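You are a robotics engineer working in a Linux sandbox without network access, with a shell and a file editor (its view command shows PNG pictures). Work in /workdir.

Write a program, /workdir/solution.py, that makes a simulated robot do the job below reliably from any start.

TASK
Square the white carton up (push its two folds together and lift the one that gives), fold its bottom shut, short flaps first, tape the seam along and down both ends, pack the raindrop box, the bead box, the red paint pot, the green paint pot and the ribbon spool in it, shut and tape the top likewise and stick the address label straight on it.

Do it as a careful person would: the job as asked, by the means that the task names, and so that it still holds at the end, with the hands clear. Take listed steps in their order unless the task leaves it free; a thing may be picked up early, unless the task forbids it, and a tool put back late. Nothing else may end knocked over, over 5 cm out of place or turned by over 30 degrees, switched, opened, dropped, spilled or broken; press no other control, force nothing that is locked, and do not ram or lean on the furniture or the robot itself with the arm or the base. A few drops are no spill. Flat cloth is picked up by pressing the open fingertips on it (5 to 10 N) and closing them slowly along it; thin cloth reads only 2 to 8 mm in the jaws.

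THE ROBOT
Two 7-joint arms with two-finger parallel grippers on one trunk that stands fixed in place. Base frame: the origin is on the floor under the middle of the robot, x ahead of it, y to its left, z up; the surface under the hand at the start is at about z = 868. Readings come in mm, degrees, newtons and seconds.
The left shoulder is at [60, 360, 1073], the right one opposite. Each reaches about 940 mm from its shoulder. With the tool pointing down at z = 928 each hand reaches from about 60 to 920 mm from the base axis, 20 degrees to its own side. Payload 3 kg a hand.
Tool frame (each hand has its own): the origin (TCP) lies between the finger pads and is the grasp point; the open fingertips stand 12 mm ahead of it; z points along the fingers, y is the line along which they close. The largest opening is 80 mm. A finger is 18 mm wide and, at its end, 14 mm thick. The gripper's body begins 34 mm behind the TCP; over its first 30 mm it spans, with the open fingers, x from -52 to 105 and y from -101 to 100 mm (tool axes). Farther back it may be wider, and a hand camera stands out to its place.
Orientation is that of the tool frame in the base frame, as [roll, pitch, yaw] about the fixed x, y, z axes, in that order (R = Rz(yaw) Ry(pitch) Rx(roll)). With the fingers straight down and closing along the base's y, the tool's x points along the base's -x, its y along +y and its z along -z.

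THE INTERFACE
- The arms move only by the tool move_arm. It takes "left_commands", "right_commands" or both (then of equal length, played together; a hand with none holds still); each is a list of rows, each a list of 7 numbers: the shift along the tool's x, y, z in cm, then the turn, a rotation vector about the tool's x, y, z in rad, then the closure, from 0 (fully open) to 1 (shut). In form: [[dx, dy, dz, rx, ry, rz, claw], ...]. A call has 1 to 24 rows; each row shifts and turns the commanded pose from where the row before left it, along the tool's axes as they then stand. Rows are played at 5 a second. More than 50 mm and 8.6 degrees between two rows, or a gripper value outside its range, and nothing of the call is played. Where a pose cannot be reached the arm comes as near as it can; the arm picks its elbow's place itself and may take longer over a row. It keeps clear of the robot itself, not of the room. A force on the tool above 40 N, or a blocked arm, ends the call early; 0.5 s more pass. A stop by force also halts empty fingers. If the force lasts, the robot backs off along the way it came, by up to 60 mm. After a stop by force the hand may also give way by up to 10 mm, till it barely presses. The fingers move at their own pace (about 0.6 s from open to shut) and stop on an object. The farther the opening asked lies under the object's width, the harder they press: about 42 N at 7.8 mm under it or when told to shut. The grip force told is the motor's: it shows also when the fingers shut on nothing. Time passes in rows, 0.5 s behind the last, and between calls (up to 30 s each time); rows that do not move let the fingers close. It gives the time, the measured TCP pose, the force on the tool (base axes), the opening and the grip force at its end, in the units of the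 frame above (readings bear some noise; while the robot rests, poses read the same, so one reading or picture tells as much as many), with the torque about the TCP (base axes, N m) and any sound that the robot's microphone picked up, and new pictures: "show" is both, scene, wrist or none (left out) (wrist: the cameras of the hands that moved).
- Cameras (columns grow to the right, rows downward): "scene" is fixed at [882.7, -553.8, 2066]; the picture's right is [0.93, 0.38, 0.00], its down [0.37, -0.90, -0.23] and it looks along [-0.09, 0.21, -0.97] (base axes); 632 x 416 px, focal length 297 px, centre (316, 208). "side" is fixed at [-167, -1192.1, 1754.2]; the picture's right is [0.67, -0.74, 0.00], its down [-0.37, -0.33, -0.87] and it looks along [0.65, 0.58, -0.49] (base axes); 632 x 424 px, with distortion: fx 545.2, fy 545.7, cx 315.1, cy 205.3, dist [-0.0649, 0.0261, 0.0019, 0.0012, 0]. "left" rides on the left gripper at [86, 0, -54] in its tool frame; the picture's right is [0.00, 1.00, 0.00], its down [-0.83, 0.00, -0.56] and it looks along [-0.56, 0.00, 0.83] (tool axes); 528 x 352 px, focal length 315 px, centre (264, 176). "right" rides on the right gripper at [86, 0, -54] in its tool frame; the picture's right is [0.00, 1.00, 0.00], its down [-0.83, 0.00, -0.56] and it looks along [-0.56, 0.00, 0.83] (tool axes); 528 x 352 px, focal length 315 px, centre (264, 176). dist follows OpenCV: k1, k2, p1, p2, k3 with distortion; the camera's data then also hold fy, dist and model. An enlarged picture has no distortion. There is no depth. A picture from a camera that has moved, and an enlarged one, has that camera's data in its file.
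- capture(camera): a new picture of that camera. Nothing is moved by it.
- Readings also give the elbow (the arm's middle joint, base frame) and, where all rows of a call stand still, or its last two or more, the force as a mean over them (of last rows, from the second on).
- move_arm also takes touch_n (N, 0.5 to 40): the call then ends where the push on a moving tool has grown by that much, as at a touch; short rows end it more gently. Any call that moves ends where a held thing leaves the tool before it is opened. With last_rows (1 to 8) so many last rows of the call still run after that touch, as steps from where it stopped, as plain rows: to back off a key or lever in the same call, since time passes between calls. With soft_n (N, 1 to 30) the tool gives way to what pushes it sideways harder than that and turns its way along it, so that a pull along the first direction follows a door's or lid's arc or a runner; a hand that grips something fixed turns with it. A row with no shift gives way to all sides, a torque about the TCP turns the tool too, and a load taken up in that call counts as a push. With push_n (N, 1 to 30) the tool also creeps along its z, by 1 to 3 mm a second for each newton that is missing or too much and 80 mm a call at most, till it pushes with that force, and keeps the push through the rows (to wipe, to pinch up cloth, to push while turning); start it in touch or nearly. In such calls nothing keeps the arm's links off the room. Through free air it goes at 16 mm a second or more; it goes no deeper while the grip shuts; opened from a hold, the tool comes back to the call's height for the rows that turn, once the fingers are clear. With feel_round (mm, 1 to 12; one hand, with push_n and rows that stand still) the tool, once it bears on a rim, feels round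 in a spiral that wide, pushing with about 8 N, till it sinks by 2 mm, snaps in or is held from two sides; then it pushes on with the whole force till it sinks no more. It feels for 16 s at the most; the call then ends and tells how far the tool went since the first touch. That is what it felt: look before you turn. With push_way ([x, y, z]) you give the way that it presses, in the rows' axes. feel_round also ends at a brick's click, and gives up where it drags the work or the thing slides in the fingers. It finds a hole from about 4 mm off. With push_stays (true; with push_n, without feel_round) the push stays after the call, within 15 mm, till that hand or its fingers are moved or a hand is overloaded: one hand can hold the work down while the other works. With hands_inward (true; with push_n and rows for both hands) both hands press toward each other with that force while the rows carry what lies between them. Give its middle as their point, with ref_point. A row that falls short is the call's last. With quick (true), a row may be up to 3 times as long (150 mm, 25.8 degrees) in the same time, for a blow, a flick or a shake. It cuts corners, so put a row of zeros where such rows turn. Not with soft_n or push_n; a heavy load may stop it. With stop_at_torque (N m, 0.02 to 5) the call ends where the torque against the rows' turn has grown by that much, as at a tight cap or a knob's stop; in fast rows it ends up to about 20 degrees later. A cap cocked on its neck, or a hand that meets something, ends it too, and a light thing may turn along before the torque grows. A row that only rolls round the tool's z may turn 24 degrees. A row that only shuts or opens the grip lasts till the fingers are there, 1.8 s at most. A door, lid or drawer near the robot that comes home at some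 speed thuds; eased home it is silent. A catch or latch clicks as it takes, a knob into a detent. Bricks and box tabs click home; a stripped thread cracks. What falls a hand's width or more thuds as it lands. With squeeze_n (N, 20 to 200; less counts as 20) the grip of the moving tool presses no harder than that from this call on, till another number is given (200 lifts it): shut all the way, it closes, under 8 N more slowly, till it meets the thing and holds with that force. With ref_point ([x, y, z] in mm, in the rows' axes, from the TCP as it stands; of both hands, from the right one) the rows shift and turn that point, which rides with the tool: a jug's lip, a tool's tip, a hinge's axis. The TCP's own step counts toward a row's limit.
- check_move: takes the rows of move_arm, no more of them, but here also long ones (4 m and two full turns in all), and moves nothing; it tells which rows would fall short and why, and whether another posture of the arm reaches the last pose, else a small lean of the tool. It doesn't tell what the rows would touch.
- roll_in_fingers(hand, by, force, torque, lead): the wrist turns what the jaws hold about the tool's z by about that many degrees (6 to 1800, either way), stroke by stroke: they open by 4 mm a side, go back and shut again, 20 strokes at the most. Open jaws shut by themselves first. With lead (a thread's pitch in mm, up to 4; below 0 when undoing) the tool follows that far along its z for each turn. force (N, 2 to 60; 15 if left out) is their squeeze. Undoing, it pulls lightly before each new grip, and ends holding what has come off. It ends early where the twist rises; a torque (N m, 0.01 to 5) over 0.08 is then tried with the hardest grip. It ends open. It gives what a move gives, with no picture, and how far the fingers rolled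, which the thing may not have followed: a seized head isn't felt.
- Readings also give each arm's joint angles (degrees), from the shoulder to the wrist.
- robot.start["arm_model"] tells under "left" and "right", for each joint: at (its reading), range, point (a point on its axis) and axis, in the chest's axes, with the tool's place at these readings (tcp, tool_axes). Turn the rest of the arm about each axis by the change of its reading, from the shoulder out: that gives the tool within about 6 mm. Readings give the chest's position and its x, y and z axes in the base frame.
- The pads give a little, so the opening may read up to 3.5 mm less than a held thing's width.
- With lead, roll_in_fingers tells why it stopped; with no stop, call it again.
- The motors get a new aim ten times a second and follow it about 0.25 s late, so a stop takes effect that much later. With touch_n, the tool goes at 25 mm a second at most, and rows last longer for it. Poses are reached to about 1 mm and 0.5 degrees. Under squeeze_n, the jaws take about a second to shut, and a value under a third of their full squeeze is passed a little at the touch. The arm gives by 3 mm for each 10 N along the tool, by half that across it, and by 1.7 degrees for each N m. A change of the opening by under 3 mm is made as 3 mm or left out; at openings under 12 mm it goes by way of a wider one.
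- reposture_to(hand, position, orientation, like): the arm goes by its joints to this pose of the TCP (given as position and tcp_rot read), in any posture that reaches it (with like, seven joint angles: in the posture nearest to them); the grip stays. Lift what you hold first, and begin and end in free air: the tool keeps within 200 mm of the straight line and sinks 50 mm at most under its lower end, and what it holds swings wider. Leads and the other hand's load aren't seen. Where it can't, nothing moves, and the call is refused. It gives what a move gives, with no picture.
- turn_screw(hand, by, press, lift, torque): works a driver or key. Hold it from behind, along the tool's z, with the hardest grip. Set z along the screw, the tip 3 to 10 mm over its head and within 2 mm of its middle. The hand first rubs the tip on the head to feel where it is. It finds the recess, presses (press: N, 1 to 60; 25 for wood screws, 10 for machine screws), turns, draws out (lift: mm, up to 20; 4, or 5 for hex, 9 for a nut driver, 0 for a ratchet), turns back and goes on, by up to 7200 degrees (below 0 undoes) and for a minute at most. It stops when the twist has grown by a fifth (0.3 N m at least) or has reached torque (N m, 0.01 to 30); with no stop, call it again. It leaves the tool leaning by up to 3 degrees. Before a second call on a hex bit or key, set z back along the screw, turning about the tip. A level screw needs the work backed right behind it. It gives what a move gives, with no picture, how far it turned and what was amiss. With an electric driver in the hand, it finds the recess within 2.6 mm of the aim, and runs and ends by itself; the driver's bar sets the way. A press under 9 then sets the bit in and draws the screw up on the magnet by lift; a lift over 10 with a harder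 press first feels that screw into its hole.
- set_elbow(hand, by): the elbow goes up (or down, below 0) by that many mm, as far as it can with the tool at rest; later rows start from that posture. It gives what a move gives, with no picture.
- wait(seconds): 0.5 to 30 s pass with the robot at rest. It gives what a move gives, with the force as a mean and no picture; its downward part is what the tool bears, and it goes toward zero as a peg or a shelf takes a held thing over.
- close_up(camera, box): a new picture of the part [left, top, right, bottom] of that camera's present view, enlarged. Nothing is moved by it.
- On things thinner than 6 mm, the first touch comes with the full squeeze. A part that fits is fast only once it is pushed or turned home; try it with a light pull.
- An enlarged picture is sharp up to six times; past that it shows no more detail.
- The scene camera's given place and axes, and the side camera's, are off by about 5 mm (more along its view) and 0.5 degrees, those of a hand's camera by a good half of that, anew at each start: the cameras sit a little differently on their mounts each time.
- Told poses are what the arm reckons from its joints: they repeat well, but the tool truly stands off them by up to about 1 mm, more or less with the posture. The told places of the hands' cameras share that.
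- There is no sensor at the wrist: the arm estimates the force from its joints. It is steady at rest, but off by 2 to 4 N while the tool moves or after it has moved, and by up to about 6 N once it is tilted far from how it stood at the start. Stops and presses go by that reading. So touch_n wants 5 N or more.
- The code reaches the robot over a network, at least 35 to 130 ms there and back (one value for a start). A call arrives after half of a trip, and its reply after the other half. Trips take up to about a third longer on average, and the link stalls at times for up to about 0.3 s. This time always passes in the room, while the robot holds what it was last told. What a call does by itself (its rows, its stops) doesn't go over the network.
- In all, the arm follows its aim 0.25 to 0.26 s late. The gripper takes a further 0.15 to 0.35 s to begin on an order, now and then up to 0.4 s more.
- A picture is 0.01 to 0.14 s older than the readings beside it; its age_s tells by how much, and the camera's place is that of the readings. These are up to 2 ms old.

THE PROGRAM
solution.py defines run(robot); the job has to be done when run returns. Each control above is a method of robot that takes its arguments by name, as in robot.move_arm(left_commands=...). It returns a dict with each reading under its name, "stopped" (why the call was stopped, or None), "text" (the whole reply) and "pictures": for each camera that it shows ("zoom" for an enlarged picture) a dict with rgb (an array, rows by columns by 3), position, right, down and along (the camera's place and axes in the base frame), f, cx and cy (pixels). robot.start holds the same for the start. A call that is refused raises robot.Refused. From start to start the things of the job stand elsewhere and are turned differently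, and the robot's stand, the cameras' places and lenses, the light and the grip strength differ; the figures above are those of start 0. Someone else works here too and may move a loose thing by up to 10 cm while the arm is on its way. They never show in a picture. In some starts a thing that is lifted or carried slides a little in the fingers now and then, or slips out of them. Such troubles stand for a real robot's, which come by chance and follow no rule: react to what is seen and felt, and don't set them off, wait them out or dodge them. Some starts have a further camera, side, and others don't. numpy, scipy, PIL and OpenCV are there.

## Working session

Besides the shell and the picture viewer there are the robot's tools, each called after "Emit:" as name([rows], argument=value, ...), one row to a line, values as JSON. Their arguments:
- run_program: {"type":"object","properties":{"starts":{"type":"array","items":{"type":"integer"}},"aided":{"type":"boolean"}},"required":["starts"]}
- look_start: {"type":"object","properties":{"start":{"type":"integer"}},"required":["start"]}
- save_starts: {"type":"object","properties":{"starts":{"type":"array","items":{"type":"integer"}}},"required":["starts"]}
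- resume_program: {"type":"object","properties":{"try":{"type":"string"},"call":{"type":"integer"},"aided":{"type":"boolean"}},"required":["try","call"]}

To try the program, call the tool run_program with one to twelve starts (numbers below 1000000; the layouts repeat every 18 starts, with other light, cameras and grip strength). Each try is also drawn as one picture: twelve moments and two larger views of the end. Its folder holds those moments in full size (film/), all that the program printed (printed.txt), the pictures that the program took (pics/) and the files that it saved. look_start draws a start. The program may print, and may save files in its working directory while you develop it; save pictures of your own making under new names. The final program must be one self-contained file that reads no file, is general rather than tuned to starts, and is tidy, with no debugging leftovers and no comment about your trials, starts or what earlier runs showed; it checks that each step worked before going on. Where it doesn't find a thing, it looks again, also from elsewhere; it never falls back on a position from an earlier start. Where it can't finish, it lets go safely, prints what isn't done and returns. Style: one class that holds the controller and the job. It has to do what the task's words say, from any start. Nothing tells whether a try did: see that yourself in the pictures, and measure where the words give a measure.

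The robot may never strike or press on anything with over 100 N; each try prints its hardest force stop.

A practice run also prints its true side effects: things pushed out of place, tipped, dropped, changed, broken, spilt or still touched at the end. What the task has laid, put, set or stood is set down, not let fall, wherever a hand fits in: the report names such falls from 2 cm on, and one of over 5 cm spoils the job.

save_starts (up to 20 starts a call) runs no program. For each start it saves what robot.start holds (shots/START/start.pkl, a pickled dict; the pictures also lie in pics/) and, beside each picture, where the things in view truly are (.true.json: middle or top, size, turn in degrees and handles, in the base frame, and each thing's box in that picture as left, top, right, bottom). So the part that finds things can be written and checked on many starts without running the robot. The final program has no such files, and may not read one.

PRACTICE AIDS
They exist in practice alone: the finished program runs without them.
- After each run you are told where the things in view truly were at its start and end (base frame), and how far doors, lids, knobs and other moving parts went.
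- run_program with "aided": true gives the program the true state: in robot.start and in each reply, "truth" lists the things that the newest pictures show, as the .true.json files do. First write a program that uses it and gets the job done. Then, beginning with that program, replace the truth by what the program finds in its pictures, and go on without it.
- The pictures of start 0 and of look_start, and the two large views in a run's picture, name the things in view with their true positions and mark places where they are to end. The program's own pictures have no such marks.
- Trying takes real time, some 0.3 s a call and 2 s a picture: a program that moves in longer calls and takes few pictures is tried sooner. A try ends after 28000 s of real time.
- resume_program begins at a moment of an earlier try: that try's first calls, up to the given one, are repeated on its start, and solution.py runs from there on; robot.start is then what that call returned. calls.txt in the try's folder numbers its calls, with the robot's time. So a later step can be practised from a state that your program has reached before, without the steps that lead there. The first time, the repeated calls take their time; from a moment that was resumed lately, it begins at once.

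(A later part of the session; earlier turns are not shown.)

```bash
cd /workdir/dev; cat job2.py see.py
```

```text
    # ------------------------------------------------------ turning and packing

    def turn_over(self):
        """Pinches the carton by its long walls and rolls it onto its taped bottom."""
        self.find_carton()
        middle, yaw = self.carton
        across = turn(Z, yaw) @ Y
        high = vec(min(middle[0], 560), middle[1], BENCH + 265)
        self.pinch_half = HALF_WIDE + 70
        for roll, tilt in ((-90, 0), (-180, -35)):
            self.carry(high, yaw, roll, tilt, mm=40)
        self.pinch_half = HALF_WIDE + 25
        held = middle + (TOP_UPTURNED + 2 - TURN_PINCH) * Z
        self.carry(held + 60 * Z, yaw, -180, -35)
        self.pinch_half = HALF_WIDE + 4
        self.carry(held, yaw, -180, -35)
        if not self.squeeze(across, 10, 16):
            raise Stuck("the carton was not felt between the hands")
        self.pinch_half = self.pinch_middle()[1] - 9 * sincos(35)[0]
        self.carry(held + 40 * Z, yaw, -180, -35, mm=12)
        for roll, tilt in ((-180, -35), (-180, 0), (-90, 0), (0, 0), (0, 40)):
            self.carry(high, yaw, roll, tilt)
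        self.carry(middle + (TURN_PINCH + 60) * Z, yaw, 0, 40)
        self.carry(middle + (TURN_PINCH + 8) * Z, yaw, 0, 40, mm=12)
        self.lower_pinched(across)
        self.top, self.flaps = TOP_UPRIGHT, OPEN
        self.shift(left=40 * across + 140 * Z, right=-40 * across + 140 * Z)

    def pack(self, name):
        (x, y), yaw, under = PACKED[name][:3]
        clear = BENCH + TOP_UPRIGHT + FLAP + 50
        _, height, span = self.take(name, ("left",), clear, packing=True)
        p = self.at(x, y, FLOOR + under + height - self.top)
        self.must(mm=30, left=self.swing("left", vec(p[0], p[1], clear), self.carton[1] + yaw))
        self.set_down("left", p, span)
        if name == "bead box":
            z = FLOOR + height + 2 - self.top
            self.must(mm=8, left=[(self.at(x, 18, z),)] + [(None, None, 0)] * 4
                      + [(self.at(x, 42, z),), (self.at(x, 38, z),)] + [(None, None, span + 10)] * 4)
        self.must(mm=25, left=[(vec(*self.aim["left"][0][:2], clear),)])
        del self.things[name]

    # --------------------------------------------------------------- labelling

    def peel_label(self):
        """Pinches the label's overhanging end and draws it off the feeder."""
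        for _ in range(3):
            self.find_label()
            middle, yaw = self.label
            M = turn(Z, yaw)

            def at(x, z, opening=None, slope=38):
                return middle + M @ vec(x - 60, 0, z), M @ frame(turn(Y, slope) @ X, Y), opening

            self.must(left=self.swing("left", at(-90, 170)[0], yaw - 90, 40) + [at(-80, 120, slope=60), at(-50, 40)])
            self.must(mm=6, left=[at(-20, 2), at(4, 4), at(8, 19, 30), at(11, 24, 14)] + [(None, None, 0)] * 5)
            self.must(mm=8, left=[at(16, 42), at(26, 70), at(30, 100), at(10, 140)])
            if self.label_in_hand():
                return
            self.must(left=[at(-90, 170, 40, 90)])
        raise Stuck("could not peel the label off")

    def stick_label(self):
        """Lays the label lengthwise on the left flap, far end first, and presses it down all over."""
        s, c = sincos(45)

        def crease_at(x, z):
            """The stiff piece in the jaws ends there."""
            return self.at(x - 41 * c, LABEL_PLACE, z + 2 + 41 * s, frame(turn(Y, 45) @ X, Y))

        self.must(left=[crease_at(20, 110)])
        self.must(mm=6, left=[crease_at(20, 76)] + [crease_at(58 - 80 * sincos(a)[1], 80 * sincos(a)[0])
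                                                   for a in (55, 40, 30, 20, 10, 4)])
        if self.feel("left", -Z, 5, 14) is None:
            raise Stuck("the label did not meet the carton")
        self.jaws("left", 12)
        self.shift(mm=5, left=turn(Z, self.carton[1]) @ vec(-40, 0, 14))
        self.must(left=[self.at(-50, LABEL_PLACE, 70, down(-90)), self.at(48, LABEL_PLACE, 50, down(), 54)])
        for opening in (54, 0):
            self.must(left=[self.at(48, LABEL_PLACE, 12, down(), opening, back=TIP)] * 4)
            self.must(mm=5, left=[self.at(48, LABEL_PLACE, 5, down(), back=TIP)])
            gone = self.feel("left", -Z, 12, 14)
            if gone is None:
                raise Stuck("the label was not felt")
            self.must(mm=8, left=[self.at(x, LABEL_PLACE, z, down(), back=TIP) for x in (48, 24, 0, -24, -48)
                                  for z in (10, 5 - gone, 5 - gone, 5 - gone, 10)])
        self.shift(left=100 * Z)

    # ------------------------------------------------------------------ seeing

    def view(self, hand):
        """A picture from that hand's camera; its colours are logarithms, balanced on the bench's wood."""
        shot = self.robot.capture(camera=hand)["pictures"][hand]
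        rgb = cv2.GaussianBlur(shot["rgb"].astype(np.float32), (0, 0), 0.8) + 4
        hsv = cv2.cvtColor(rgb / 255, cv2.COLOR_RGB2HSV)
        wood = (abs(hsv[..., 0] - 37) < 12) & (abs(hsv[..., 1] - 0.48) < 0.17)
        if wood.mean() > 0.12:
            self.wood[hand] = np.median(rgb[wood & (hsv[..., 2] >= np.median(hsv[wood, 2]))], axis=0)
        logs = np.log(rgb / self.wood[hand] * vec(1.26, 1, 0.66)).astype(np.float32)
        tool, free = self.pose(hand)[1], np.ones(wood.shape, np.float32)
        free[FINGER_ROW:] = 0
        return SimpleNamespace(
            hand=hand, tool=tool, eye=vec(*shot["position"]) + tool @ self.mount[hand],
            axes=np.array([shot["right"], shot["down"], shot["along"]]), focus=shot["f"],
            centre=vec(shot["cx"], shot["cy"]) - 0.5, free=free,
            red=logs[..., 0] - logs[..., 1], blue=logs[..., 2] - logs[..., 1],
            light=np.log(rgb.max(axis=2) / self.wood[hand][0]).astype(np.float32))

    def mount_offset(self, hand, views):
        """Where the camera really sits, from where its pictures show the open fingers' black pads."""
        view = views[-1]
        dark = np.max([each.light for each in views], axis=0) < -1.1
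        dark[:FINGER_ROW - 10] = False
        labels, count = ndimage.label(ndimage.binary_opening(dark, np.ones((5, 5))))
        pads = sorted((np.argwhere(labels == k + 1) for k in range(count)), key=len)[-2:]
        if len(pads) < 2:
            return np.zeros(3)
        first, second = sorted(pads, key=lambda pad: pad[0, 1])
        a, b = first[:, 1].max() + 0.5, second[:, 1].min() - 0.5
        pixel = vec((a + b) / 2, (first[0, 0] + second[0, 0]) / 2 - 0.5)
        seen = vec(*(pixel - view.centre), view.focus) * 2 * PAD_CORNER[1] / max(b - a, 1)
        offset = PAD_CORNER * vec(1, 0, 1) - view.tool.T @ view.axes.T @ seen - CAMERA
        return offset if norm(offset) < 10 else np.zeros(3)

    def peak(self, views, colours, height, size, region):
        """The place in the region (x0, x1, y0, y1) where a patch of that size has most of the colours."""
        xs, ys = np.arange(region[0], region[1], 3.0), np.arange(region[2], region[3], 3.0)
        grid = np.stack(np.meshgrid(xs, ys, [BENCH + height], indexing="ij"), axis=-1)[:, :, 0]
        seen = sum(sample(view, view.free, grid) for view in views)
        plan = 1
        for rank, colour in enumerate(colours):
            amount = sum(sample(view, shade(view, colour), grid) for view in views) / np.maximum(seen, 1)
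            amount = cv2.GaussianBlur(amount, (0, 0), size / 9, borderType=cv2.BORDER_CONSTANT)
            plan = plan * (np.minimum(amount, 0.25) + 0.05 if rank else amount)
        return grid[np.unravel_index(plan.argmax(), plan.shape)][:2]

    def see_edge(self, views):
        """x of the bench's front edge; its face reaches 30 mm down."""
        xs = np.arange(300.0, 700, 2)
        grid = np.stack(np.meshgrid(xs, np.arange(-600.0, 300, 6), [BENCH - 30], indexing="ij"), axis=-1)[:, :, 0]
        seen = sum(sample(view, view.free, grid) for view in views).sum(axis=1)
        top = sum(sample(view, np.maximum(shade(view, "wood"), shade(view, "paper")), grid) for view in views)
        return float(xs[np.cumsum((top.sum(axis=1) - 0.6 * seen)[::-1])[::-1].argmax()])

    def flat_shape(self, p):
        return [block(p, p[2], FLAT, BENCH + 3, BENCH + 10)]

    def gun_shape(self, p):
        """Its red hub and handle."""
        return [drum(p[:2] + (turn(Z, p[2]) @ GUN_ROLL)[:2], 36, BENCH + 53, BENCH + 54),
                block(p, p[2], (-152, -23, -25, -5), BENCH + 16, BENCH + 43)]

    def label_shape(self, p):
        return [block(p, p[2], LABEL, BENCH + LABEL_HEIGHT, BENCH + LABEL_HEIGHT)]

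    def carton_shape(self, p):
        """After x, y, yaw and skew come the angles of the flaps that stand up: long ones first."""
        M = turn(Z, p[2]) @ np.column_stack([X, turn(Z, p[3]) @ Y, Z])
        solids = [block(0 * Z, 0, (-HALF_LONG, HALF_LONG, -HALF_WIDE, HALF_WIDE), -self.top, 0)]
        for out, angle in zip((Y, -Y, X, -X), p[4:]):
            s, c = sincos(angle)
            reach, half = (LONG_HINGE, 114) if out[1] else (SHORT_HINGE, 98)
            solids.append(np.array([out * (reach - s * up + c * thick) + Z * (c * up + s * thick - 4 * abs(out[0]))
                                    + vec(-out[1], out[0], 0) * along
                                    for up in (0, FLAP) for thick in (-1.8, 1.8) for along in (-half, half)]))
        return [solid @ M.T + (p[0], p[1], BENCH + self.top) for solid in solids]

    def see_flat(self, views):
        x, y = self.peak(views, ["white"], 10, 300, (self.edge, self.edge + 340, -800, 200))
        p = fit(views, {"white": 2}, self.flat_shape,
                [(x, y + dy, yaw) for dy in (40, 100, 160) for yaw in (-15, 0, 15)], (25, 25, 6))
        return (vec(p[0], p[1], BENCH), p[2]) if share(views, "white", self.flat_shape(p)) > 0.85 else None

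    def see_gun(self, views):
        def by_hub(p):
            return vec(*(p[:2] - (turn(Z, p[2]) @ GUN_ROLL)[:2]), p[2])

        x, y = self.peak(views, ["red"], 53, 70, (self.edge, self.edge + 400, -950, -300))
        p = by_hub(fit(views, {"red": 2}, lambda p: self.gun_shape(by_hub(p)),
                       [(x, y, yaw) for yaw in range(-90, 91, 4)], (8, 8, 3)))
        return (vec(p[0], p[1], BENCH + 29), p[2]) if share(views, "red", self.gun_shape(p)) > 0.7 else None

    def see_label(self, views):
        """The white sheet on the dark feeder."""
        x, y = self.peak(views, ["dark"], 45, 150, (self.edge + 150, self.edge + 500, -300, 350))
        z = BENCH + LABEL_HEIGHT
        rough = fit(views, {"dark": 2, "white": 1}, lambda p: [block(p, p[2], FEEDER, BENCH, z)],
                    [(x + dx, y + dy, yaw) for dx in range(-60, 61, 20) for dy in (-30, 0, 30) for yaw in (-30, 0, 30)],
                    (15, 15, 10))
        p = fit(views, {"paper": 2}, self.label_shape,
                [(rough[0], rough[1], wrap(rough[2] + by, 90)) for by in range(-30, 31, 10)], (10, 10, 6))
        found = share(views, "paper", self.label_shape(p)) > 0.65 and norm(rough[:2] - p[:2]) < 45
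        return (vec(p[0], p[1], z), p[2]) if found else None

    def see_thing(self, name, views, region, base=0):
        """By its colour; its white sticker hardly counts, and a pot has the colour on its lid alone."""
        width, length, height, is_round = THINGS[name]
        bottom, top, count = BENCH + base, BENCH + base + height, 2 if is_round else 3

        def shape(p):
            if is_round:
                return [drum(p, width / 2, top - 10 if "pot" in name else bottom, top)]
            return [block(p, p[2], (-length / 2, length / 2, -width / 2, width / 2), bottom, top)]

        x, y = self.peak(views, [COLOURS[name], "white"], base + height - 8, length, region)
        guesses = [(x + dx, y + dy, yaw)[:count] for dx in (-10, 0, 10) for dy in (-10, 0, 10)
                   for yaw in ([0] if is_round else range(-90, 90, 20))]
        p = fit(views, {COLOURS[name]: 2, "white": 1.1}, shape, guesses, (5, 5, 10)[:count])
        found = share(views, COLOURS[name], shape(p)) > 0.25
        return (vec(p[0], p[1], BENCH), 0 if is_round else p[2]) if found else None

    def see_carton(self, views):
        """Near where it was: its place, its skew and the angles of its flaps."""
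        (x, y, _), yaw = self.carton
        guesses = [(x + dx, y + dy, yaw + by, 0) for dx in (-80, -40, 0, 40, 80) for dy in (-80, -40, 0, 40, 80)
                   for by in (-15, 0, 15)]
        p = fit(views, {"white": 2}, lambda p: self.carton_shape([*p, *self.flaps]), guesses, (15, 15, 6, 6))
        p = vec(*p, *self.flaps)
        if self.flaps == AJAR:
            p = fit(views, {"white": 2}, self.carton_shape, [p], (4, 4, 2, 2, 6, 6))
        found = share(views, "white", self.carton_shape(p)) > 0.7
        return ((vec(p[0], p[1], BENCH), p[2]), p[3], p[4:]) if found else None

    # ----------------------------------------------------------------- looking

    def look(self, target, pitch, distance, **azimuths):
        """Views of a point by the named hands, looking along their azimuths, `pitch` off the vertical."""
        ways = {}
        for hand, azimuth in azimuths.items():
            M, (s, c) = turn(Z, azimuth), sincos(pitch)
            R = M @ turn(Y, CAMERA_PITCH - pitch - 8) @ down()
            p = (target[hand] if isinstance(target, dict) else target) - distance * M @ vec(s, 0, -c) - R @ CAMERA
            ways[hand] = self.swing(hand, p, azimuth, 80)[:-1] + [(p, R, 80)] * 3
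        self.move(**ways)
        return [self.view(hand) for hand in azimuths]

    def search(self, what, see, target, pitch, distance, **azimuths):
        """Looks at where a thing was, then from farther off and from other sides."""
        both = HANDS if len(azimuths) > 1 else ()
        for farther, aside in ((0, 0), (120, 0), (120, 20), (120, -20)):
            self.park(*both)
            views = self.look(target, pitch, distance + farther,
                              **{hand: azimuth + aside for hand, azimuth in azimuths.items()})
            self.park(*both)
            found = see(views)
            if found:
                return found
        raise Stuck(f"could not find the {what}")

    def survey(self):
        """Finds the bench's edge and everything on it, and where the cameras sit on the hands."""
        self.park(*HANDS)
        views = []
        for aside in (0, 170, -170):
            for x, pitch, distance in ((500, 24, 480), (700, 44, 590)):
                targets = {"left": vec(x, 60 + aside, BENCH), "right": vec(x, -480 + aside, BENCH)}
                views += self.look(targets, pitch, distance, left=0, right=0)
            if not aside:
                for hand in HANDS:
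                    own = [view for view in views if view.hand == hand]
                    self.mount[hand] = self.mount_offset(hand, own)
                    for view in own:
                        view.eye += view.tool @ self.mount[hand]
            self.edge = self.see_edge(views)
            self.flat, self.gun, self.label = self.see_flat(views), self.see_gun(views), self.see_label(views)
            region = (self.edge, self.edge + 450, -330, 400)
            self.things = {name: self.see_thing(name, views, region) for name in THINGS}
            places = {"carton": self.flat, "tape gun": self.gun, "label": self.label, **self.things}
            missing = [name for name, place in places.items() if place is None]
            if not missing:
                return
        raise Stuck("could not find the " + ", the ".join(missing))

    def find_flat(self):
        middle = self.flat[0] + turn(Z, self.flat[1]) @ vec(0, -100, 0)
        self.flat = self.search("flat carton", self.see_flat, middle, 34, 480, left=-50, right=45)

    def find_carton(self):
        """Tells the angles of its flaps."""
        for _ in range(3):
            before = self.carton[0]
            self.carton, self.skew, angles = self.search(
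                "carton", self.see_carton, before + 60 * Z, 42, 500, left=-50, right=50)
            if norm(self.carton[0] - before) < 40:
                break
        return angles

    def find_gun(self):
        for _ in range(3):
            before, yaw = self.gun
            self.gun = self.search("tape gun", self.see_gun, before - turn(Z, yaw) @ X * 30, 22, 310, right=yaw)
            if norm(self.gun[0] - before) < 25:
                return

    def find_label(self):
        arm = self.label[0] - SHOULDER["left"]
        self.label = self.search("label", self.see_label, self.label[0], 42, 340,
                                 left=math.degrees(math.atan2(arm[1], arm[0])))

    def around(self, name, reach):
        x, y, _ = self.things[name][0]
        return x - reach, x + reach, y - reach, y + reach

    def find_thing(self, name, hand):
        middle = self.things[name][0]
        arm = middle - SHOULDER[hand]
        self.things[name] = self.search(
            name, lambda views: self.see_thing(name, views, self.around(name, 220)), middle, 30, 420,
            **{hand: math.degrees(math.atan2(arm[1], arm[0]))})
```

```bash
cd /workdir/dev; cat aid.py stages.py b.py T S G; cat ov.py sheet.py; ls /workdir; ls /workdir/runs 2>/dev/null | tail -5
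```

```text
import pickle, base64, os, traceback
from PIL import Image
np.set_printoptions(precision=1,suppress=True,linewidth=170)
_log=open('log.txt','w')
def log(*a): print(*a,file=_log,flush=True)
EDGES=[510,425,432,435,385,372,375,488,385,470,437,452,520,490,385,485,430,430]
LABELS=[(858,50),(765,21),(763,29),(816,-88),(754,-50),(730,12),(749,120),(808,100),(708,-50),(871,-29),(753,78),(808,100),(870,48),(808,150),(786,-31),(772,88),(805,-76),(758,150)]
class Tap:
    def __init__(s,robot,owner): s.r=robot; s.o=owner; s.start=robot.start; s.Refused=robot.Refused
    def __getattr__(s,name):
        f=getattr(s.r,name)
        def g(**k):
            r=f(**k); s.o.note(name,r,k); return r
        return g
class Dev(Packer):
    def __init__(s,robot):
        s.truth={}; s.time=robot.start.get('time_s',0); s.n=0
        for t in robot.start.get('truth') or []: s.truth[t['name']]=t
        super().__init__(Tap(robot,s))
    def note(s,name,r,k):
        for t in r.get('truth') or []: s.truth[t['name']]=t
        s.time=r.get('time_s',s.time); s.last=r
        if name not in('move_arm','reposture_to'): return
        who=[f.name for f in traceback.extract_stack() if f.name not in('g','note','move','must','shift','run','work','<module>','_run_code','_run_module_code','run_path','_run_module_as_main','<lambda>')][-2:]
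        o=f"{r['time_s']:.0f} {'.'.join(who)}"
        for h in HANDS:
            if h+'_commands' in k or k.get('hand')==h:
                q=vec(*r[h+'_joint angles']); m=np.minimum(q-vec(-164,-99,-164,6,-164,-33,-209),vec(164,99,164,174,164,179,119)-q)
                o+=f" {h[0].upper()}{np.round(r[h+'_position']).astype(int)} F{np.round(r[h+'_ft_force']).astype(int)} w{r[h+'_gripper_width']:.0f}"+(f' q{m.argmin()+1}!{m.min():.0f}' if m.min()<8 else '')
                if name=='reposture_to': o+=f' q{q.astype(int)}'
        if r.get('heard'): o+=' heard='+r['heard']
        if r.get('stopped'): o+=' STOP '+str(r['stopped'])[:80]
        for l in r['text'].split('\n'):
            if 'short by' in l: o+=' SHORT '+l[l.find('(row'):][:90]
        log(o+' |'+s.ptxt())
    def ptxt(s):
        o=''
        for n,t in s.truth.items():
            if n=='white carton': o=f" C{np.array(t['centre']).astype(int)} y{t['yaw']:.0f} t{t['tilt']}"+o
            elif 'now' in t and abs(t['now'])>2.5 and n.split()[2:] not in(['back','wall'],['right','wall']): o+=' '+''.join(w[0] for w in n.split()[2:4])+f"{t['now']:.0f}"
        return o
    def snap(s,name,p=None,mm=600,cam='side'):
        if cam not in s.cams: return
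        c=s.cams[cam]; H,W=c['shape']
        p=s.at(0,0,0) if p is None else p; d=p-c['position']; z=d@c['along']
        u=c['cx']+c['f']*(d@c['right'])/z; v=c['cy']+c['f']*(d@c['down'])/z; w=min(mm/2*c['f']/z,H*.74)
        u=np.clip(u,w,W-w); v=np.clip(v,w/1.5,H-w/1.5)
        r=s.robot.close_up(camera=cam,box=[int(u-w),int(v-w/1.5),int(u+w),int(v+w/1.5)])
        Image.fromarray(r['pictures']['zoom']['rgb']).save(f'a{s.time:04.0f}_{name}.png')
    def refresh(s):
        for c in s.cams: s.robot.capture(camera=c)
    def checkpoint(s,name):
        st={k:v for k,v in s.__dict__.items() if k not in('robot','reply','last','fresh')}
        pickle.dump(st,open(f'state_{name}.pkl','wb')); log(f'== {name} t={s.time}')
    def tr(s,kind):
        T=s.truth; M=lambda y:turn(Z,y)
        if kind in THINGS: t=T[kind]; return vec(*t['centre']),t['yaw']+90,(.01 if THINGS[kind][3] else 180)
        if kind=='gun': t=T['red tape gun']; return vec(*t['centre']),t['yaw'],360
        if kind=='label': t=T['address label']; return vec(*t['centre']),t['yaw']+90,360
        if kind=='flat': t=T['white carton left wall']; yaw=T['white carton inside']['yaw']+90; return vec(*T['white carton inside']['top'])+M(yaw)@X*40,yaw,360
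        if kind=='carton':
            W={n:s.fresh.get('white carton'+n) for n in('',' back wall',' left wall',' right wall')}; c=s.carton[0]; o=[]
            for n,t in W.items():
                if t and 'yaw' in t:
                    long=n in('',' back wall'); yaw=t['yaw']+(0 if long else 90); yaw=s.carton[1]+wrap(yaw-s.carton[1],180); q=vec(*t['centre']); d=M(yaw)@(Y if long else X)
                    o.append([*(q-d*np.sign(d@(q-c))*(101.7 if long else 116.7)),yaw])
            o=np.mean(o,0); return o[:3],o[3],180
    def view(s,hand):
        v=super().view(hand); v.rgb=s.last['pictures'][hand]['rgb']; v.shot={k:x for k,x in s.last['pictures'][hand].items()}; v.truth=s.last.get('truth'); v.wood=s.wood[hand]; return v
    def rec(s,kind,views,found,args=()):
        try:
            s.fresh={t['name']:t for v in views for t in v.truth}; c,yaw,per=s.tr(kind)
            e=None if found is None else (*(found[0]-c)[:2],wrap(found[1]-yaw,per))
        except Exception as x: c=yaw=None; e=None if found is None else 'no truth '+repr(x)[:40]+str([n[13:] for n in s.fresh if 'carton' in n] if kind=='carton' else '')[:80]
        log('SEE',kind,len(views),np.array(e) if isinstance(e,tuple) else e,None if found is None else (found[0][:2],round(float(found[1]),1)))
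        s.nv=getattr(s,'nv',0)+1
        pickle.dump(dict(kind=kind,views=[dict(hand=v.hand,shot=v.shot,tool=v.tool,wood=v.wood) for v in views],args=args,true=(c,yaw),state={k:s.__dict__[k] for k in('edge','top','carton','mount','things')}),open(f'v{s.nv:03d}_{kind.replace(" ","")}.pkl','wb')); return found
    def see_flat(s,v): return s.rec('flat',v,super().see_flat(v))
    def see_gun(s,v): return s.rec('gun',v,super().see_gun(v))
    def see_label(s,v): return s.rec('label',v,super().see_label(v))
    def see_carton(s,v):
        r=super().see_carton(v); s.rec('carton',v,r and r[0],(s.flaps,))
        if r: log('SKEW',round(r[1],1),r[2],s.ptxt())
        return r
    def see_thing(s,n,v,*a): return s.rec(n,v,super().see_thing(n,v,*a),a)
    def label_in_hand(s): return True
def run(robot):
    s=KIND(robot); names=[n for n,_ in STAGES]; first=0
    s.cams={k:{**{a:(np.array(b) if isinstance(b,list) else b) for a,b in p.items() if a!='rgb'},'shape':p['rgb'].shape[:2]} for k,p in robot.start.get('pictures',{}).items() if k in('scene','side')}
    if STATE:
        s.__dict__.update(pickle.loads(base64.b64decode(STATE))); first=names.index(FROM if FROM!="end" else s.next); s.reply=robot.wait(seconds=.5); s.refresh()
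    for name,f in STAGES[first:]:
        s.checkpoint(name)
        try: f(s)
        except Stuck as e:
            log('STUCK',name,e); print('STUCK',name,e); s.snap('stuck',s.aim['right'][0],800); return
        s.next=(names+[None])[names.index(name)+1]
        if name==UNTIL: break
    s.checkpoint('end')
def _plan(s): s.survey(); s.choose_places(); log('edge',s.edge,'station',s.station,'square',s.squaring[0],'pack',s.packing[0],'mount',s.mount)
def _shut(s): s.fold_short_flaps(); s.fold_long_flaps()
def _hold(s): s.find_carton(); s.find_gun(); s.hold_flaps(); s.take_gun(); _gt(s,'taken')
def _tape(s): log('whole',s.roll_tape(True))
def _gt(s,tag):
    s.robot.capture(camera='right'); t=s.truth.get('red tape gun'); p,R=s.pose('right')
    if t: log(tag,{k:v for k,v in t.items() if k in('yaw','tilt')},'in gun',GUN_HAND@R.T@(vec(*t['centre'])-p)+GUN_GRIP,s.reply['right_ft_torque'],s.reply['right_grip_force'])
def _pack(s):
    for n in THINGS:
        s.pack(n); s.view('left'); t=s.truth.get(n)
        if t: log(n,turn(Z,-s.carton[1])@(vec(*t['centre'])-s.carton[0]),t['yaw'],t.get('tilt'))
    s.park('left'); s.snap('packed',None,400,'scene')
def _aside(s): s.place_carton(s.packing,OPEN)
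def _back(s): s.flaps=(); s.put_gun_back(); s.shift(left=80*Z); s.park(*HANDS); s.snap('taped',None,450)
def _label(s):
    s.find_carton(); s.peel_label(); s.stick_label(); s.find_carton(); s.snap('label',None,450); s.snap('label2',None,450,'scene')
    t=s.truth.get('address label')
    if t: log('label',t['yaw']-s.carton[1]+90,t['tilt'],t['foot_top_z'],turn(Z,-s.carton[1])@(vec(*t['centre'])-s.at(0,0,0)))
def _turn(s): s.place_carton(s.station,SPLAYED)
STAGES=[('plan',_plan),('clear',lambda s:s.clear_bench()),('slide',lambda s:s.slide_flat()),('square',lambda s:s.square_up()),('stand',lambda s:s.stand_up()),
 ('turn',_turn),('shut',_shut),('hold',_hold),('tape',_tape),('back',_back),('flip',lambda s:s.turn_over()),('aside',_aside),('pack',_pack),('return',_turn),
 ('shut2',_shut),('hold2',_hold),('tape2',_tape),('back2',_back),('label',_label)]
# usage: b.py KIND UNTIL [run FROM]
import sys,glob,base64,pickle,os,py_compile
kind,until=sys.argv[1:3]; state=None; frm=None
if len(sys.argv)>3:
    run=sorted(glob.glob('/workdir/runs/*'))[-1] if sys.argv[3]=='-' else glob.glob(f'/workdir/runs/{sys.argv[3]}'+('' if '_' in sys.argv[3] else '*'))[0]; frm=sys.argv[4]
    raw=open(f'{run}/state_{frm}.pkl','rb').read(); state=base64.b64encode(raw).decode(); t=pickle.loads(raw)['time']
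    n=[int(l.split()[0]) for l in open(run+'/calls.txt') if float(l.split()[1])<=t+.01][-1]; print('resume',os.path.basename(run),n)
src=''.join(open(f).read() for f in ('head.py','job.py','job2.py','see.py','aid.py','stages.py') if os.path.exists(f))
open('../solution.py','w').write(src+f'KIND={kind}\nUNTIL={until!r}\nFROM={frm!r}\nSTATE={state!r}\n'); py_compile.compile('../solution.py',doraise=True)
#!/usr/bin/env python3
# brief of the last N runs (or of named ones): only large SEE errors, stops, results
import sys,glob,re,os
runs=sorted(glob.glob('/workdir/runs/*')); a=sys.argv[1:]
runs=runs[-int(a[0]):] if len(a[0])<3 else [r for r in runs if os.path.basename(r)[:3] in a]
for r in runs:
    print('##',os.path.basename(r)); stage=''
    for l in open(r+'/log.txt'):
        l=re.sub(r' +',' ',l.rstrip().replace('np.float64','').replace('array','')).replace('[ ','[').split('|')[0]
        if l.startswith('=='): stage=l.split()[1]; continue
        if l.startswith('SEE'):
            m=re.search(r'\d \[([-\d. ]+)\]',l)
            if m:
                e=[abs(float(x)) for x in m.group(1).split()]
                if max(e[:2])<(8 if stage=='plan' else 4) and e[2]<2: continue
            elif 'no truth' in l and 'gun' in l: continue
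        elif not re.search('STOP|SHORT|STUCK|^whole False|^label|^NOTE',l) or 'search.look' in l and 'stretched' in l: continue
        print(stage,l[:170])
#!/bin/bash
# summary of runs: S [run] [pattern]
r=$(ls -d /workdir/runs/${1}* | tail -1); echo $r; sed 's/ \+/ /g;s/\[ /[/g;s/np.float64//g;s/array//g' $r/log.txt | grep -E "${2:-^SEE|STOP|SHORT|STUCK|^whole|^taken|^label|^edge}" | cut -d'|' -f1 | cut -c1-170
#!/usr/bin/env python3
# condensed log of a run: G [run] [from-stage] [to-stage]; repeated callers are folded to their last line
import sys,glob,re
a=sys.argv[1:]+[None]*3
run=sorted(glob.glob('/workdir/runs/*'))[-1] if a[0] in(None,'-') else glob.glob(f'/workdir/runs/{a[0]}'+('' if '_' in a[0] else '*'))[0]
on=a[1] is None; L=[]
for l in open(run+'/log.txt'):
    l=re.sub(r' +',' ',l.rstrip()).replace('[ ','[')
    if l.startswith('== '):
        if l.split()[1]==a[1]: on=True
        if l.split()[1]==a[2]: on=False
    if on: L.append(l)
prev=None
for i,l in enumerate(L):
    w=l.split(); nxt=L[i+1].split() if i+1<len(L) else []
    if len(w)>1 and len(nxt)>1 and w[1]==nxt[1] and re.search('feel|squeeze|lower_pinched|park',w[1]) and not re.search('STOP|SHORT|heard',l): continue
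    if '|' in l:
        h,t=l.split('|',1); l=h+('|'+t if t!=prev else ''); prev=t
    print(l[:200])
import pickle,glob,sys,time
exec(open('head.py').read()+open('job.py').read()+open('job2.py').read()+open('see.py').read())
np.set_printoptions(precision=1,suppress=True,linewidth=200)
def load(f):
    d=pickle.load(open(f,'rb')); p=Packer.__new__(Packer); p.__dict__.update(d['state']); p.wood={}; V=[]
    for v in d['views']:
        h=v['hand']; p.wood[h]=v['wood']; p.robot=SimpleNamespace(capture=lambda camera:{'pictures':{h:v['shot']}}); p.pose=lambda _:(None,v['tool']); w=p.view(h); w.rgb=v['shot']['rgb']; V.append(w)
    return d,p,V
def overlay(V,solids,col=None):
    I=[]
    for v in V:
        im=v.rgb.copy() if col is None else (v.rgb*.5+shade(v,col)[...,None]*vec(0,120,0)).astype(np.uint8)
        for s in solids: cv2.polylines(im,[cv2.convexHull((project(v,s)*16).astype(np.int32))],True,(255,0,0),1,cv2.LINE_AA,4)
        I.append(im[...,::-1])
    return np.hstack(I)
if __name__=='__main__':
  kind=sys.argv[1]; E=[]
  for f in sorted(sum((glob.glob(f'/workdir/runs/{r}*/v*_{kind}*.pkl') for r in sys.argv[2:]),[])):
    d,p,V=load(f); c,yaw=d['true']; t=time.time(); per=360
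    if c is None: continue
    if kind=='carton': p.flaps=d['args'][0]; r=p.see_carton(V); x=r and (round(r[1],1),r[2]); r=r and r[0]; per=180; x=(p.flaps[:1],p.top,x)
    elif d['kind'] in THINGS: r=p.see_thing(d['kind'],V,*d['args']); per=.01 if THINGS[d['kind']][3] else 180; x=len(V)
    else: r=getattr(p,'see_'+kind)(V); x=len(V)
    e=vec(*(r[0]-c)[:2],wrap(r[1]-yaw,per)) if r else vec(99,99,99); E.append(e)
    if np.abs(e*(1,1,2)).max()>3.5: print(f[14:],e,x,round(time.time()-t,1))
  E=np.array(E); ok=np.abs(E).max(1)<15; print(len(E),'mean',E[ok].mean(0),'sd',E[ok].std(0))
import sys,glob
from PIL import Image, ImageDraw
run=sorted(glob.glob('/workdir/runs/*'))[-1] if sys.argv[1]=='-' else glob.glob(f'/workdir/runs/{sys.argv[1]}*')[0]
cols=int(sys.argv[2]); names=[]
for a in sys.argv[3:]: names+=sorted(glob.glob(f'{run}/{a}.png'))
w,h=(632,421) if cols<=3 else (474,316)
W=Image.new('RGB',(w*cols,h*((len(names)+cols-1)//cols)))
for i,n in enumerate(names):
    im=Image.open(n).convert('RGB'); 
    if im.size[0]>w: im=im.resize((w,int(im.size[1]*w/im.size[0])),Image.LANCZOS)
    ImageDraw.Draw(im).text((4,4),n.split('/')[-1],fill=(255,255,0)); W.paste(im,(w*(i%cols),h*(i//cols)))
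if names: W.save('/workdir/pics/s.png'); print(run,W.size)
__pycache__
dev
pics
runs
shots
solution.py
start0
summ.py
064_start0
064_start1
064_start17
065_start1
066_start1
```

```bash
cd /workdir/dev; ./G 066 | tail -30; ./G 064_start17 tape back | tail -40
```

```text
387 roll_tape.roll_on_top R[500 -211 1258] F[4 1 9] w22 heard=rip 
388 roll_tape.roll_on_top R[477 -215 1258] F[3 2 6] w22 heard=rip 
393 _tape.roll_tape R[291 -252 1180] F[2 1 -1] w22 | C[549 -94 1014] y-169 t90 lw88 bb90 lb90 fb90 rb90
394 _tape.roll_tape R[288 -252 1166] F[1 0 -1] w22 | C[548 -94 1014] y-169 t90 lw88 bb90 lb90 fb90 rb90
395 roll_tape.roll_on_end R[288 -253 1155] F[0 2 -2] w22 
396 roll_tape.roll_on_end R[294 -251 1155] F[-7 -1 -2] w22 heard=rip | C[549 -94 1014] y-169 t90 lw88 bb90 lb90 fb90 rb90
g {'yaw': 10.0, 'tilt': 90} in gun [2.2 0.6 0.5] [-0.21, 0.83, -0.13] 45.1
397 roll_tape.roll_on_end R[295 -250 1148] F[-9 -1 1] w22 
g {'yaw': 10.0, 'tilt': 90} in gun [1.5 0.6 0.5] [-0.35, 0.88, 0.05] 45.4
398 roll_tape.roll_on_end R[296 -250 1141] F[-8 -1 3] w22 
g {'yaw': 10.0, 'tilt': 90} in gun [2.1 -0.1 0.2] [-0.48, 0.82, 0.2] 45.0
399 roll_tape.roll_on_end R[297 -250 1134] F[-10 -1 3] w22 heard=rip | C[549 -93 1014] y-168 t90 lw88 bb90 lb90 fb90 rb90
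g {'yaw': 10.0, 'tilt': 90} in gun [1.4 0.3 1. ] [-0.52, 1.06, 0.1] 44.8
400 roll_tape.roll_on_end R[298 -250 1127] F[-10 -2 3] w22 
g {'yaw': 10.0, 'tilt': 90} in gun [1.9 0.2 0.9] [-0.47, 0.94, 0.07] 45.1
400 roll_tape.roll_on_end R[299 -249 1120] F[-11 0 3] w22 
g {'yaw': 10.0, 'tilt': 90} in gun [1.3 -0.3 1.1] [-0.38, 1.11, 0.3] 45.5
401 roll_tape.roll_on_end R[299 -249 1113] F[-13 -2 3] w22 
g {'yaw': 10.0, 'tilt': 90} in gun [1.9 0.2 0.2] [-0.23, 1.06, 0.24] 45.0
405 _tape.roll_tape R[341 -242 1162] F[0 0 -4] w22 
406 _tape.roll_tape R[328 -245 1202] F[0 0 -3] w22 heard=snap 
whole True
== back t=406.3
412 _back.put_gun_back R[470 -528 1015] F[1 2 -2] w22 
416 _back.put_gun_back R[569 -651 898] F[-2 2 2] w22 
418 put_gun_back.jaws R[569 -651 898] F[-1 2 2] w52 
419 _back.put_gun_back R[569 -651 1017] F[1 2 1] w52 
420 _back L[552 -120 1145] F[0 -2 -1] w0 | C[548 -92 1014] y-168 t90 lw88 bb90 lb90 fb90 rb90
431 _back.park L[381 479 1230] F[1 -1 1] w0 q[-13 -38 -4 131 -3 87 -17] 
== end t=430.6
== tape t=330.2
336 _tape.roll_tape R[696 -60 1268] F[3 -4 -3] w22 | C[564 16 1014] y-166 t90 lw88 lb90 fb90 bb90 rb90
338 _tape.roll_tape R[746 -47 1183] F[1 -3 -3] w22 
340 roll_tape.roll_on_end R[730 -52 1239] F[9 -2 -4] w24 heard=rip | C[562 15 1016] y-166 t90 lw88 lb90 fb90 bb90 rb90
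343 _tape.roll_tape R[707 -57 1263] F[4 -3 -2] w22 | C[564 16 1014] y-166 t90 lw88 lb90 fb90 bb90 rb90
344 roll_tape.feel R[707 -57 1263] F[4 -3 2] w22 heard=rip 
345 roll_tape.feel R[707 -57 1262] F[4 -4 7] w22 
346 roll_tape.roll_on_top R[702 -57 1262] F[4 -4 7] w22 heard=rip 
347 roll_tape.roll_on_top R[686 -62 1262] F[5 -4 8] w22 
348 roll_tape.roll_on_top R[656 -69 1262] F[6 -3 6] w22 heard=rip 
350 roll_tape.roll_on_top R[622 -78 1262] F[5 -4 5] w22 heard=rip 
351 roll_tape.roll_on_top R[584 -88 1262] F[5 -4 6] w22 heard=rip 
352 _tape.roll_tape L[496 -110 1085] F[-2 0 -1] w43 
355 _tape.roll_tape L[564 -9 1079] F[0 1 8] w0 
360 roll_tape.feel L[564 -9 1077] F[-2 1 26] w0 
361 roll_tape.roll_on_top R[580 -90 1262] F[5 -4 6] w22 
362 roll_tape.roll_on_top R[550 -97 1262] F[5 -3 5] w22 heard=rip 
364 roll_tape.roll_on_top R[520 -106 1262] F[5 -3 6] w22 heard=rip 
365 roll_tape.roll_on_top R[498 -112 1262] F[4 -2 4] w22 heard=rip 
371 _tape.roll_tape R[315 -159 1178] F[4 -5 -2] w22 
372 _tape.roll_tape R[313 -160 1165] F[4 -4 -2] w22 
374 roll_tape.roll_on_end R[328 -156 1111] F[-5 -5 2] w24 heard=rip 
378 _tape.roll_tape R[365 -146 1161] F[2 -3 -3] w23 
379 _tape.roll_tape R[352 -150 1201] F[4 -3 -4] w22 heard=snap 
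whole True
```

```bash
cd /workdir/dev; ./G 064_start17 label | head -40; ls ../runs/064_start17 | tr '\n' ' '; ./G 064_start17 pack return | head -40
```

```text
== label t=903.9
908 search.look L[437 96 1271] F[-2 0 -2] w79 R[436 -268 1270] F[2 -1 1] w80 | C[565 14 915] y13 t90 lw88 lb90 fb90 lt90 ft90 bb90 rb90 bt90 rt90
910 search.park L[378 481 1230] F[-2 1 -1] w79 R[379 -480 1229] F[2 2 0] w80 
SEE carton 2 [0.7 -0.4 -0.1] (array([588.6, -85.5]), 12.9)
SKEW 2.3 [] C[565 14 915] y13 t90 lw88 lb90 fb90 lt90 ft90 bb90 rb90 bt90 rt90
913 search.look L[630 188 1167] F[-3 1 -1] w79 
SEE label 1 [-0.5 -0.3 0.2] (array([757.5, 149.7]), 0.2)
918 _label.peel_label L[646 151 983] F[-4 0 -2] w40 
923 _label.peel_label L[708 152 970] F[-2 -1 3] w0 
927 _label.peel_label L[707 152 1083] F[-3 -1 -3] w0 
929 _label.stick_label L[568 -36 1103] F[-3 1 -2] w0 
934 _label.stick_label L[528 -46 999] F[-1 1 -1] w0 
938 stick_label.feel L[527 -46 994] F[-4 3 6] w0 | C[565 13 915] y13 t90 lw88 lb90 fb90 lt90 ft90 bb90 rb90 bt90 rt90
940 stick_label.jaws L[528 -46 995] F[0 1 -2] w12 | C[564 13 915] y13 t90 lw88 lb90 fb90 lt90 ft90 bb90 rb90 bt90 rt90
942 _label.stick_label L[489 -55 1004] F[-1 1 -3] w12 
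947 _label.stick_label L[625 -24 1012] F[-2 2 -1] w54 
948 _label.stick_label L[625 -23 985] F[-3 2 -1] w54 
949 _label.stick_label L[625 -23 978] F[-4 2 -1] w54 
953 stick_label.feel L[625 -24 976] F[-7 5 12] w54 
959 _label.stick_label L[578 -35 976] F[-5 2 10] w54 
963 _label.stick_label L[532 -45 983] F[-1 0 -3] w54 
965 _label.stick_label L[625 -23 986] F[-3 0 0] w0 
966 _label.stick_label L[625 -23 978] F[-3 0 0] w0 
970 stick_label.feel L[625 -23 976] F[-6 3 13] w0 
976 _label.stick_label L[578 -35 976] F[-4 4 9] w0 
980 _label.stick_label L[531 -45 984] F[-3 1 0] w0 
982 _label.stick_label L[532 -44 1084] F[-2 0 -2] w0 
986 search.park L[378 482 1228] F[-2 0 -1] w0 
988 search.look L[437 97 1270] F[-3 3 -2] w80 R[435 -267 1270] F[1 -1 -2] w80 
992 search.park L[380 480 1230] F[-2 1 -2] w80 q[-12 -39 -5 131 -3 87 -16] 
SEE carton 2 [1.7 0.3 0.3] (array([588.6, -85.8]), 13.3)
SKEW 2.0 [] C[564 13 915] y13 t90 lw88 lb90 fb90 lt90 ft90 bb90 rb90 bt90 rt90
label 0.7011035165290451 0 [963.0, 963.0] [3.8 49.2 1.2]
== end t=992.3
a0399_taped.png a0679_packed.png a0904_taped.png a0992_label.png a0992_label2.png calls.txt film film.png log.txt pics printed.txt solution.py state_aside.pkl state_back.pkl state_back2.pkl state_clear.pkl state_end.pkl state_flip.pkl state_hold.pkl state_hold2.pkl state_label.pkl state_pack.pkl state_plan.pkl state_return.pkl state_shut.pkl state_shut2.pkl state_slide.pkl state_square.pkl state_stand.pkl state_tape.pkl state_tape2.pkl state_turn.pkl v001_flat.pkl v002_gun.pkl v003_label.pkl v004_raindropbox.pkl v005_beadbox.pkl v006_redpaintpot.pkl v007_greenpaintpot.pkl v008_ribbonspool.pkl v009_raindropbox.pkl v010_raindropbox.pkl v011_flat.pkl v012_flat.pkl v013_carton.pkl v014_carton.pkl v015_carton.pkl v016_gun.pkl v017_gun.pkl v018_carton.pkl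 v019_carton.pkl v020_carton.pkl v021_raindropbox.pkl v022_beadbox.pkl v023_redpaintpot.pkl v024_redpaintpot.pkl v025_greenpaintpot.pkl v026_ribbonspool.pkl v027_carton.pkl v028_carton.pkl v029_carton.pkl v030_gun.pkl v031_gun.pkl v032_carton.pkl v033_label.pkl v034_carton.pkl == pack t=509.4
514 pack.take L[600 160 981] F[-1 0 -1] w66 | C[429 -83 915] y89 t90 lw88 lb90 fb90 bb90 rb90
SEE raindrop box 1 [-0.3 -0.1 -0.1] (array([613.7, 158.9]), -0.1)
515 pack.take L[599 158 955] F[-1 1 -1] w66 
518 pack.take L[599 158 900] F[-2 0 0] w66 
520 take.jaws L[599 159 900] F[-2 0 0] w49 
523 pack.take L[602 160 1112] F[-1 0 0] w49 
525 _pack.pack L[571 -82 1113] F[-3 1 -1] w49 
528 pack.set_down L[570 -84 922] F[-1 -1 0] w49 
532 set_down.feel L[570 -83 908] F[-1 1 0] w49 | C[429 -83 916] y89 t90 lw88 lb90 fb90 bb90 rb90
534 set_down.jaws L[570 -83 908] F[0 0 0] w60 
536 _pack.pack L[570 -82 1112] F[-3 1 -1] w60 
raindrop box [-0.3 -56.1 23. ] 89.0 0
540 pack.take L[623 281 980] F[-3 1 -2] w76 
SEE bead box 1 [0.9 0.7 0.3] (array([632.9, 287.7]), -56.7)
541 pack.take L[622 281 956] F[-1 1 -2] w76 
544 pack.take L[622 281 900] F[-1 1 0] w76 
546 take.jaws L[622 281 900] F[-1 2 0] w58 
549 pack.take L[622 281 1112] F[-1 0 -2] w58 
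554 _pack.pack L[501 -41 1111] F[-2 0 -1] w58 
556 _pack.pack L[486 -81 1111] F[-2 1 0] w58 
558 pack.set_down L[487 -81 921] F[-1 2 -1] w58 
563 set_down.feel L[487 -81 908] F[0 1 3] w58 | C[429 -83 915] y89 t90 lw88 lb90 fb90 bb90 rb90
564 set_down.jaws L[487 -81 906] F[-1 1 0] w70 
570 _pack.pack L[491 -81 908] F[-2 0 0] w70 
572 _pack.pack L[490 -81 1111] F[-3 2 -1] w70 
bead box [-1. 71. 25.] 178.0 0
577 pack.take L[495 123 1112] F[-2 0 -2] w56 
580 pack.take L[496 148 985] F[-1 0 0] w56 
SEE red paint pot 1 [-1.4 -0.3 0. ] (array([497.6, 164.7]), 0.0)
581 pack.take L[496 148 1112] F[-2 0 -2] w56 
584 pack.take L[497 164 984] F[-2 2 -1] w56 
SEE red paint pot 1 [-1.2 0.6 0. ] (array([497.8, 165.6]), 0.0)
585 pack.take L[498 166 960] F[-1 2 -1] w56 
588 pack.take L[498 166 904] F[-3 0 -1] w56 
590 take.jaws L[498 166 904] F[-3 0 -1] w39 
593 pack.take L[497 165 1112] F[-1 2 -3] w39 
598 _pack.pack L[518 -33 1112] F[-2 2 -2] w39 
599 _pack.pack L[520 -57 1112] F[-2 1 -3] w39 
602 pack.set_down L[520 -58 926] F[-2 1 -1] w39 
```

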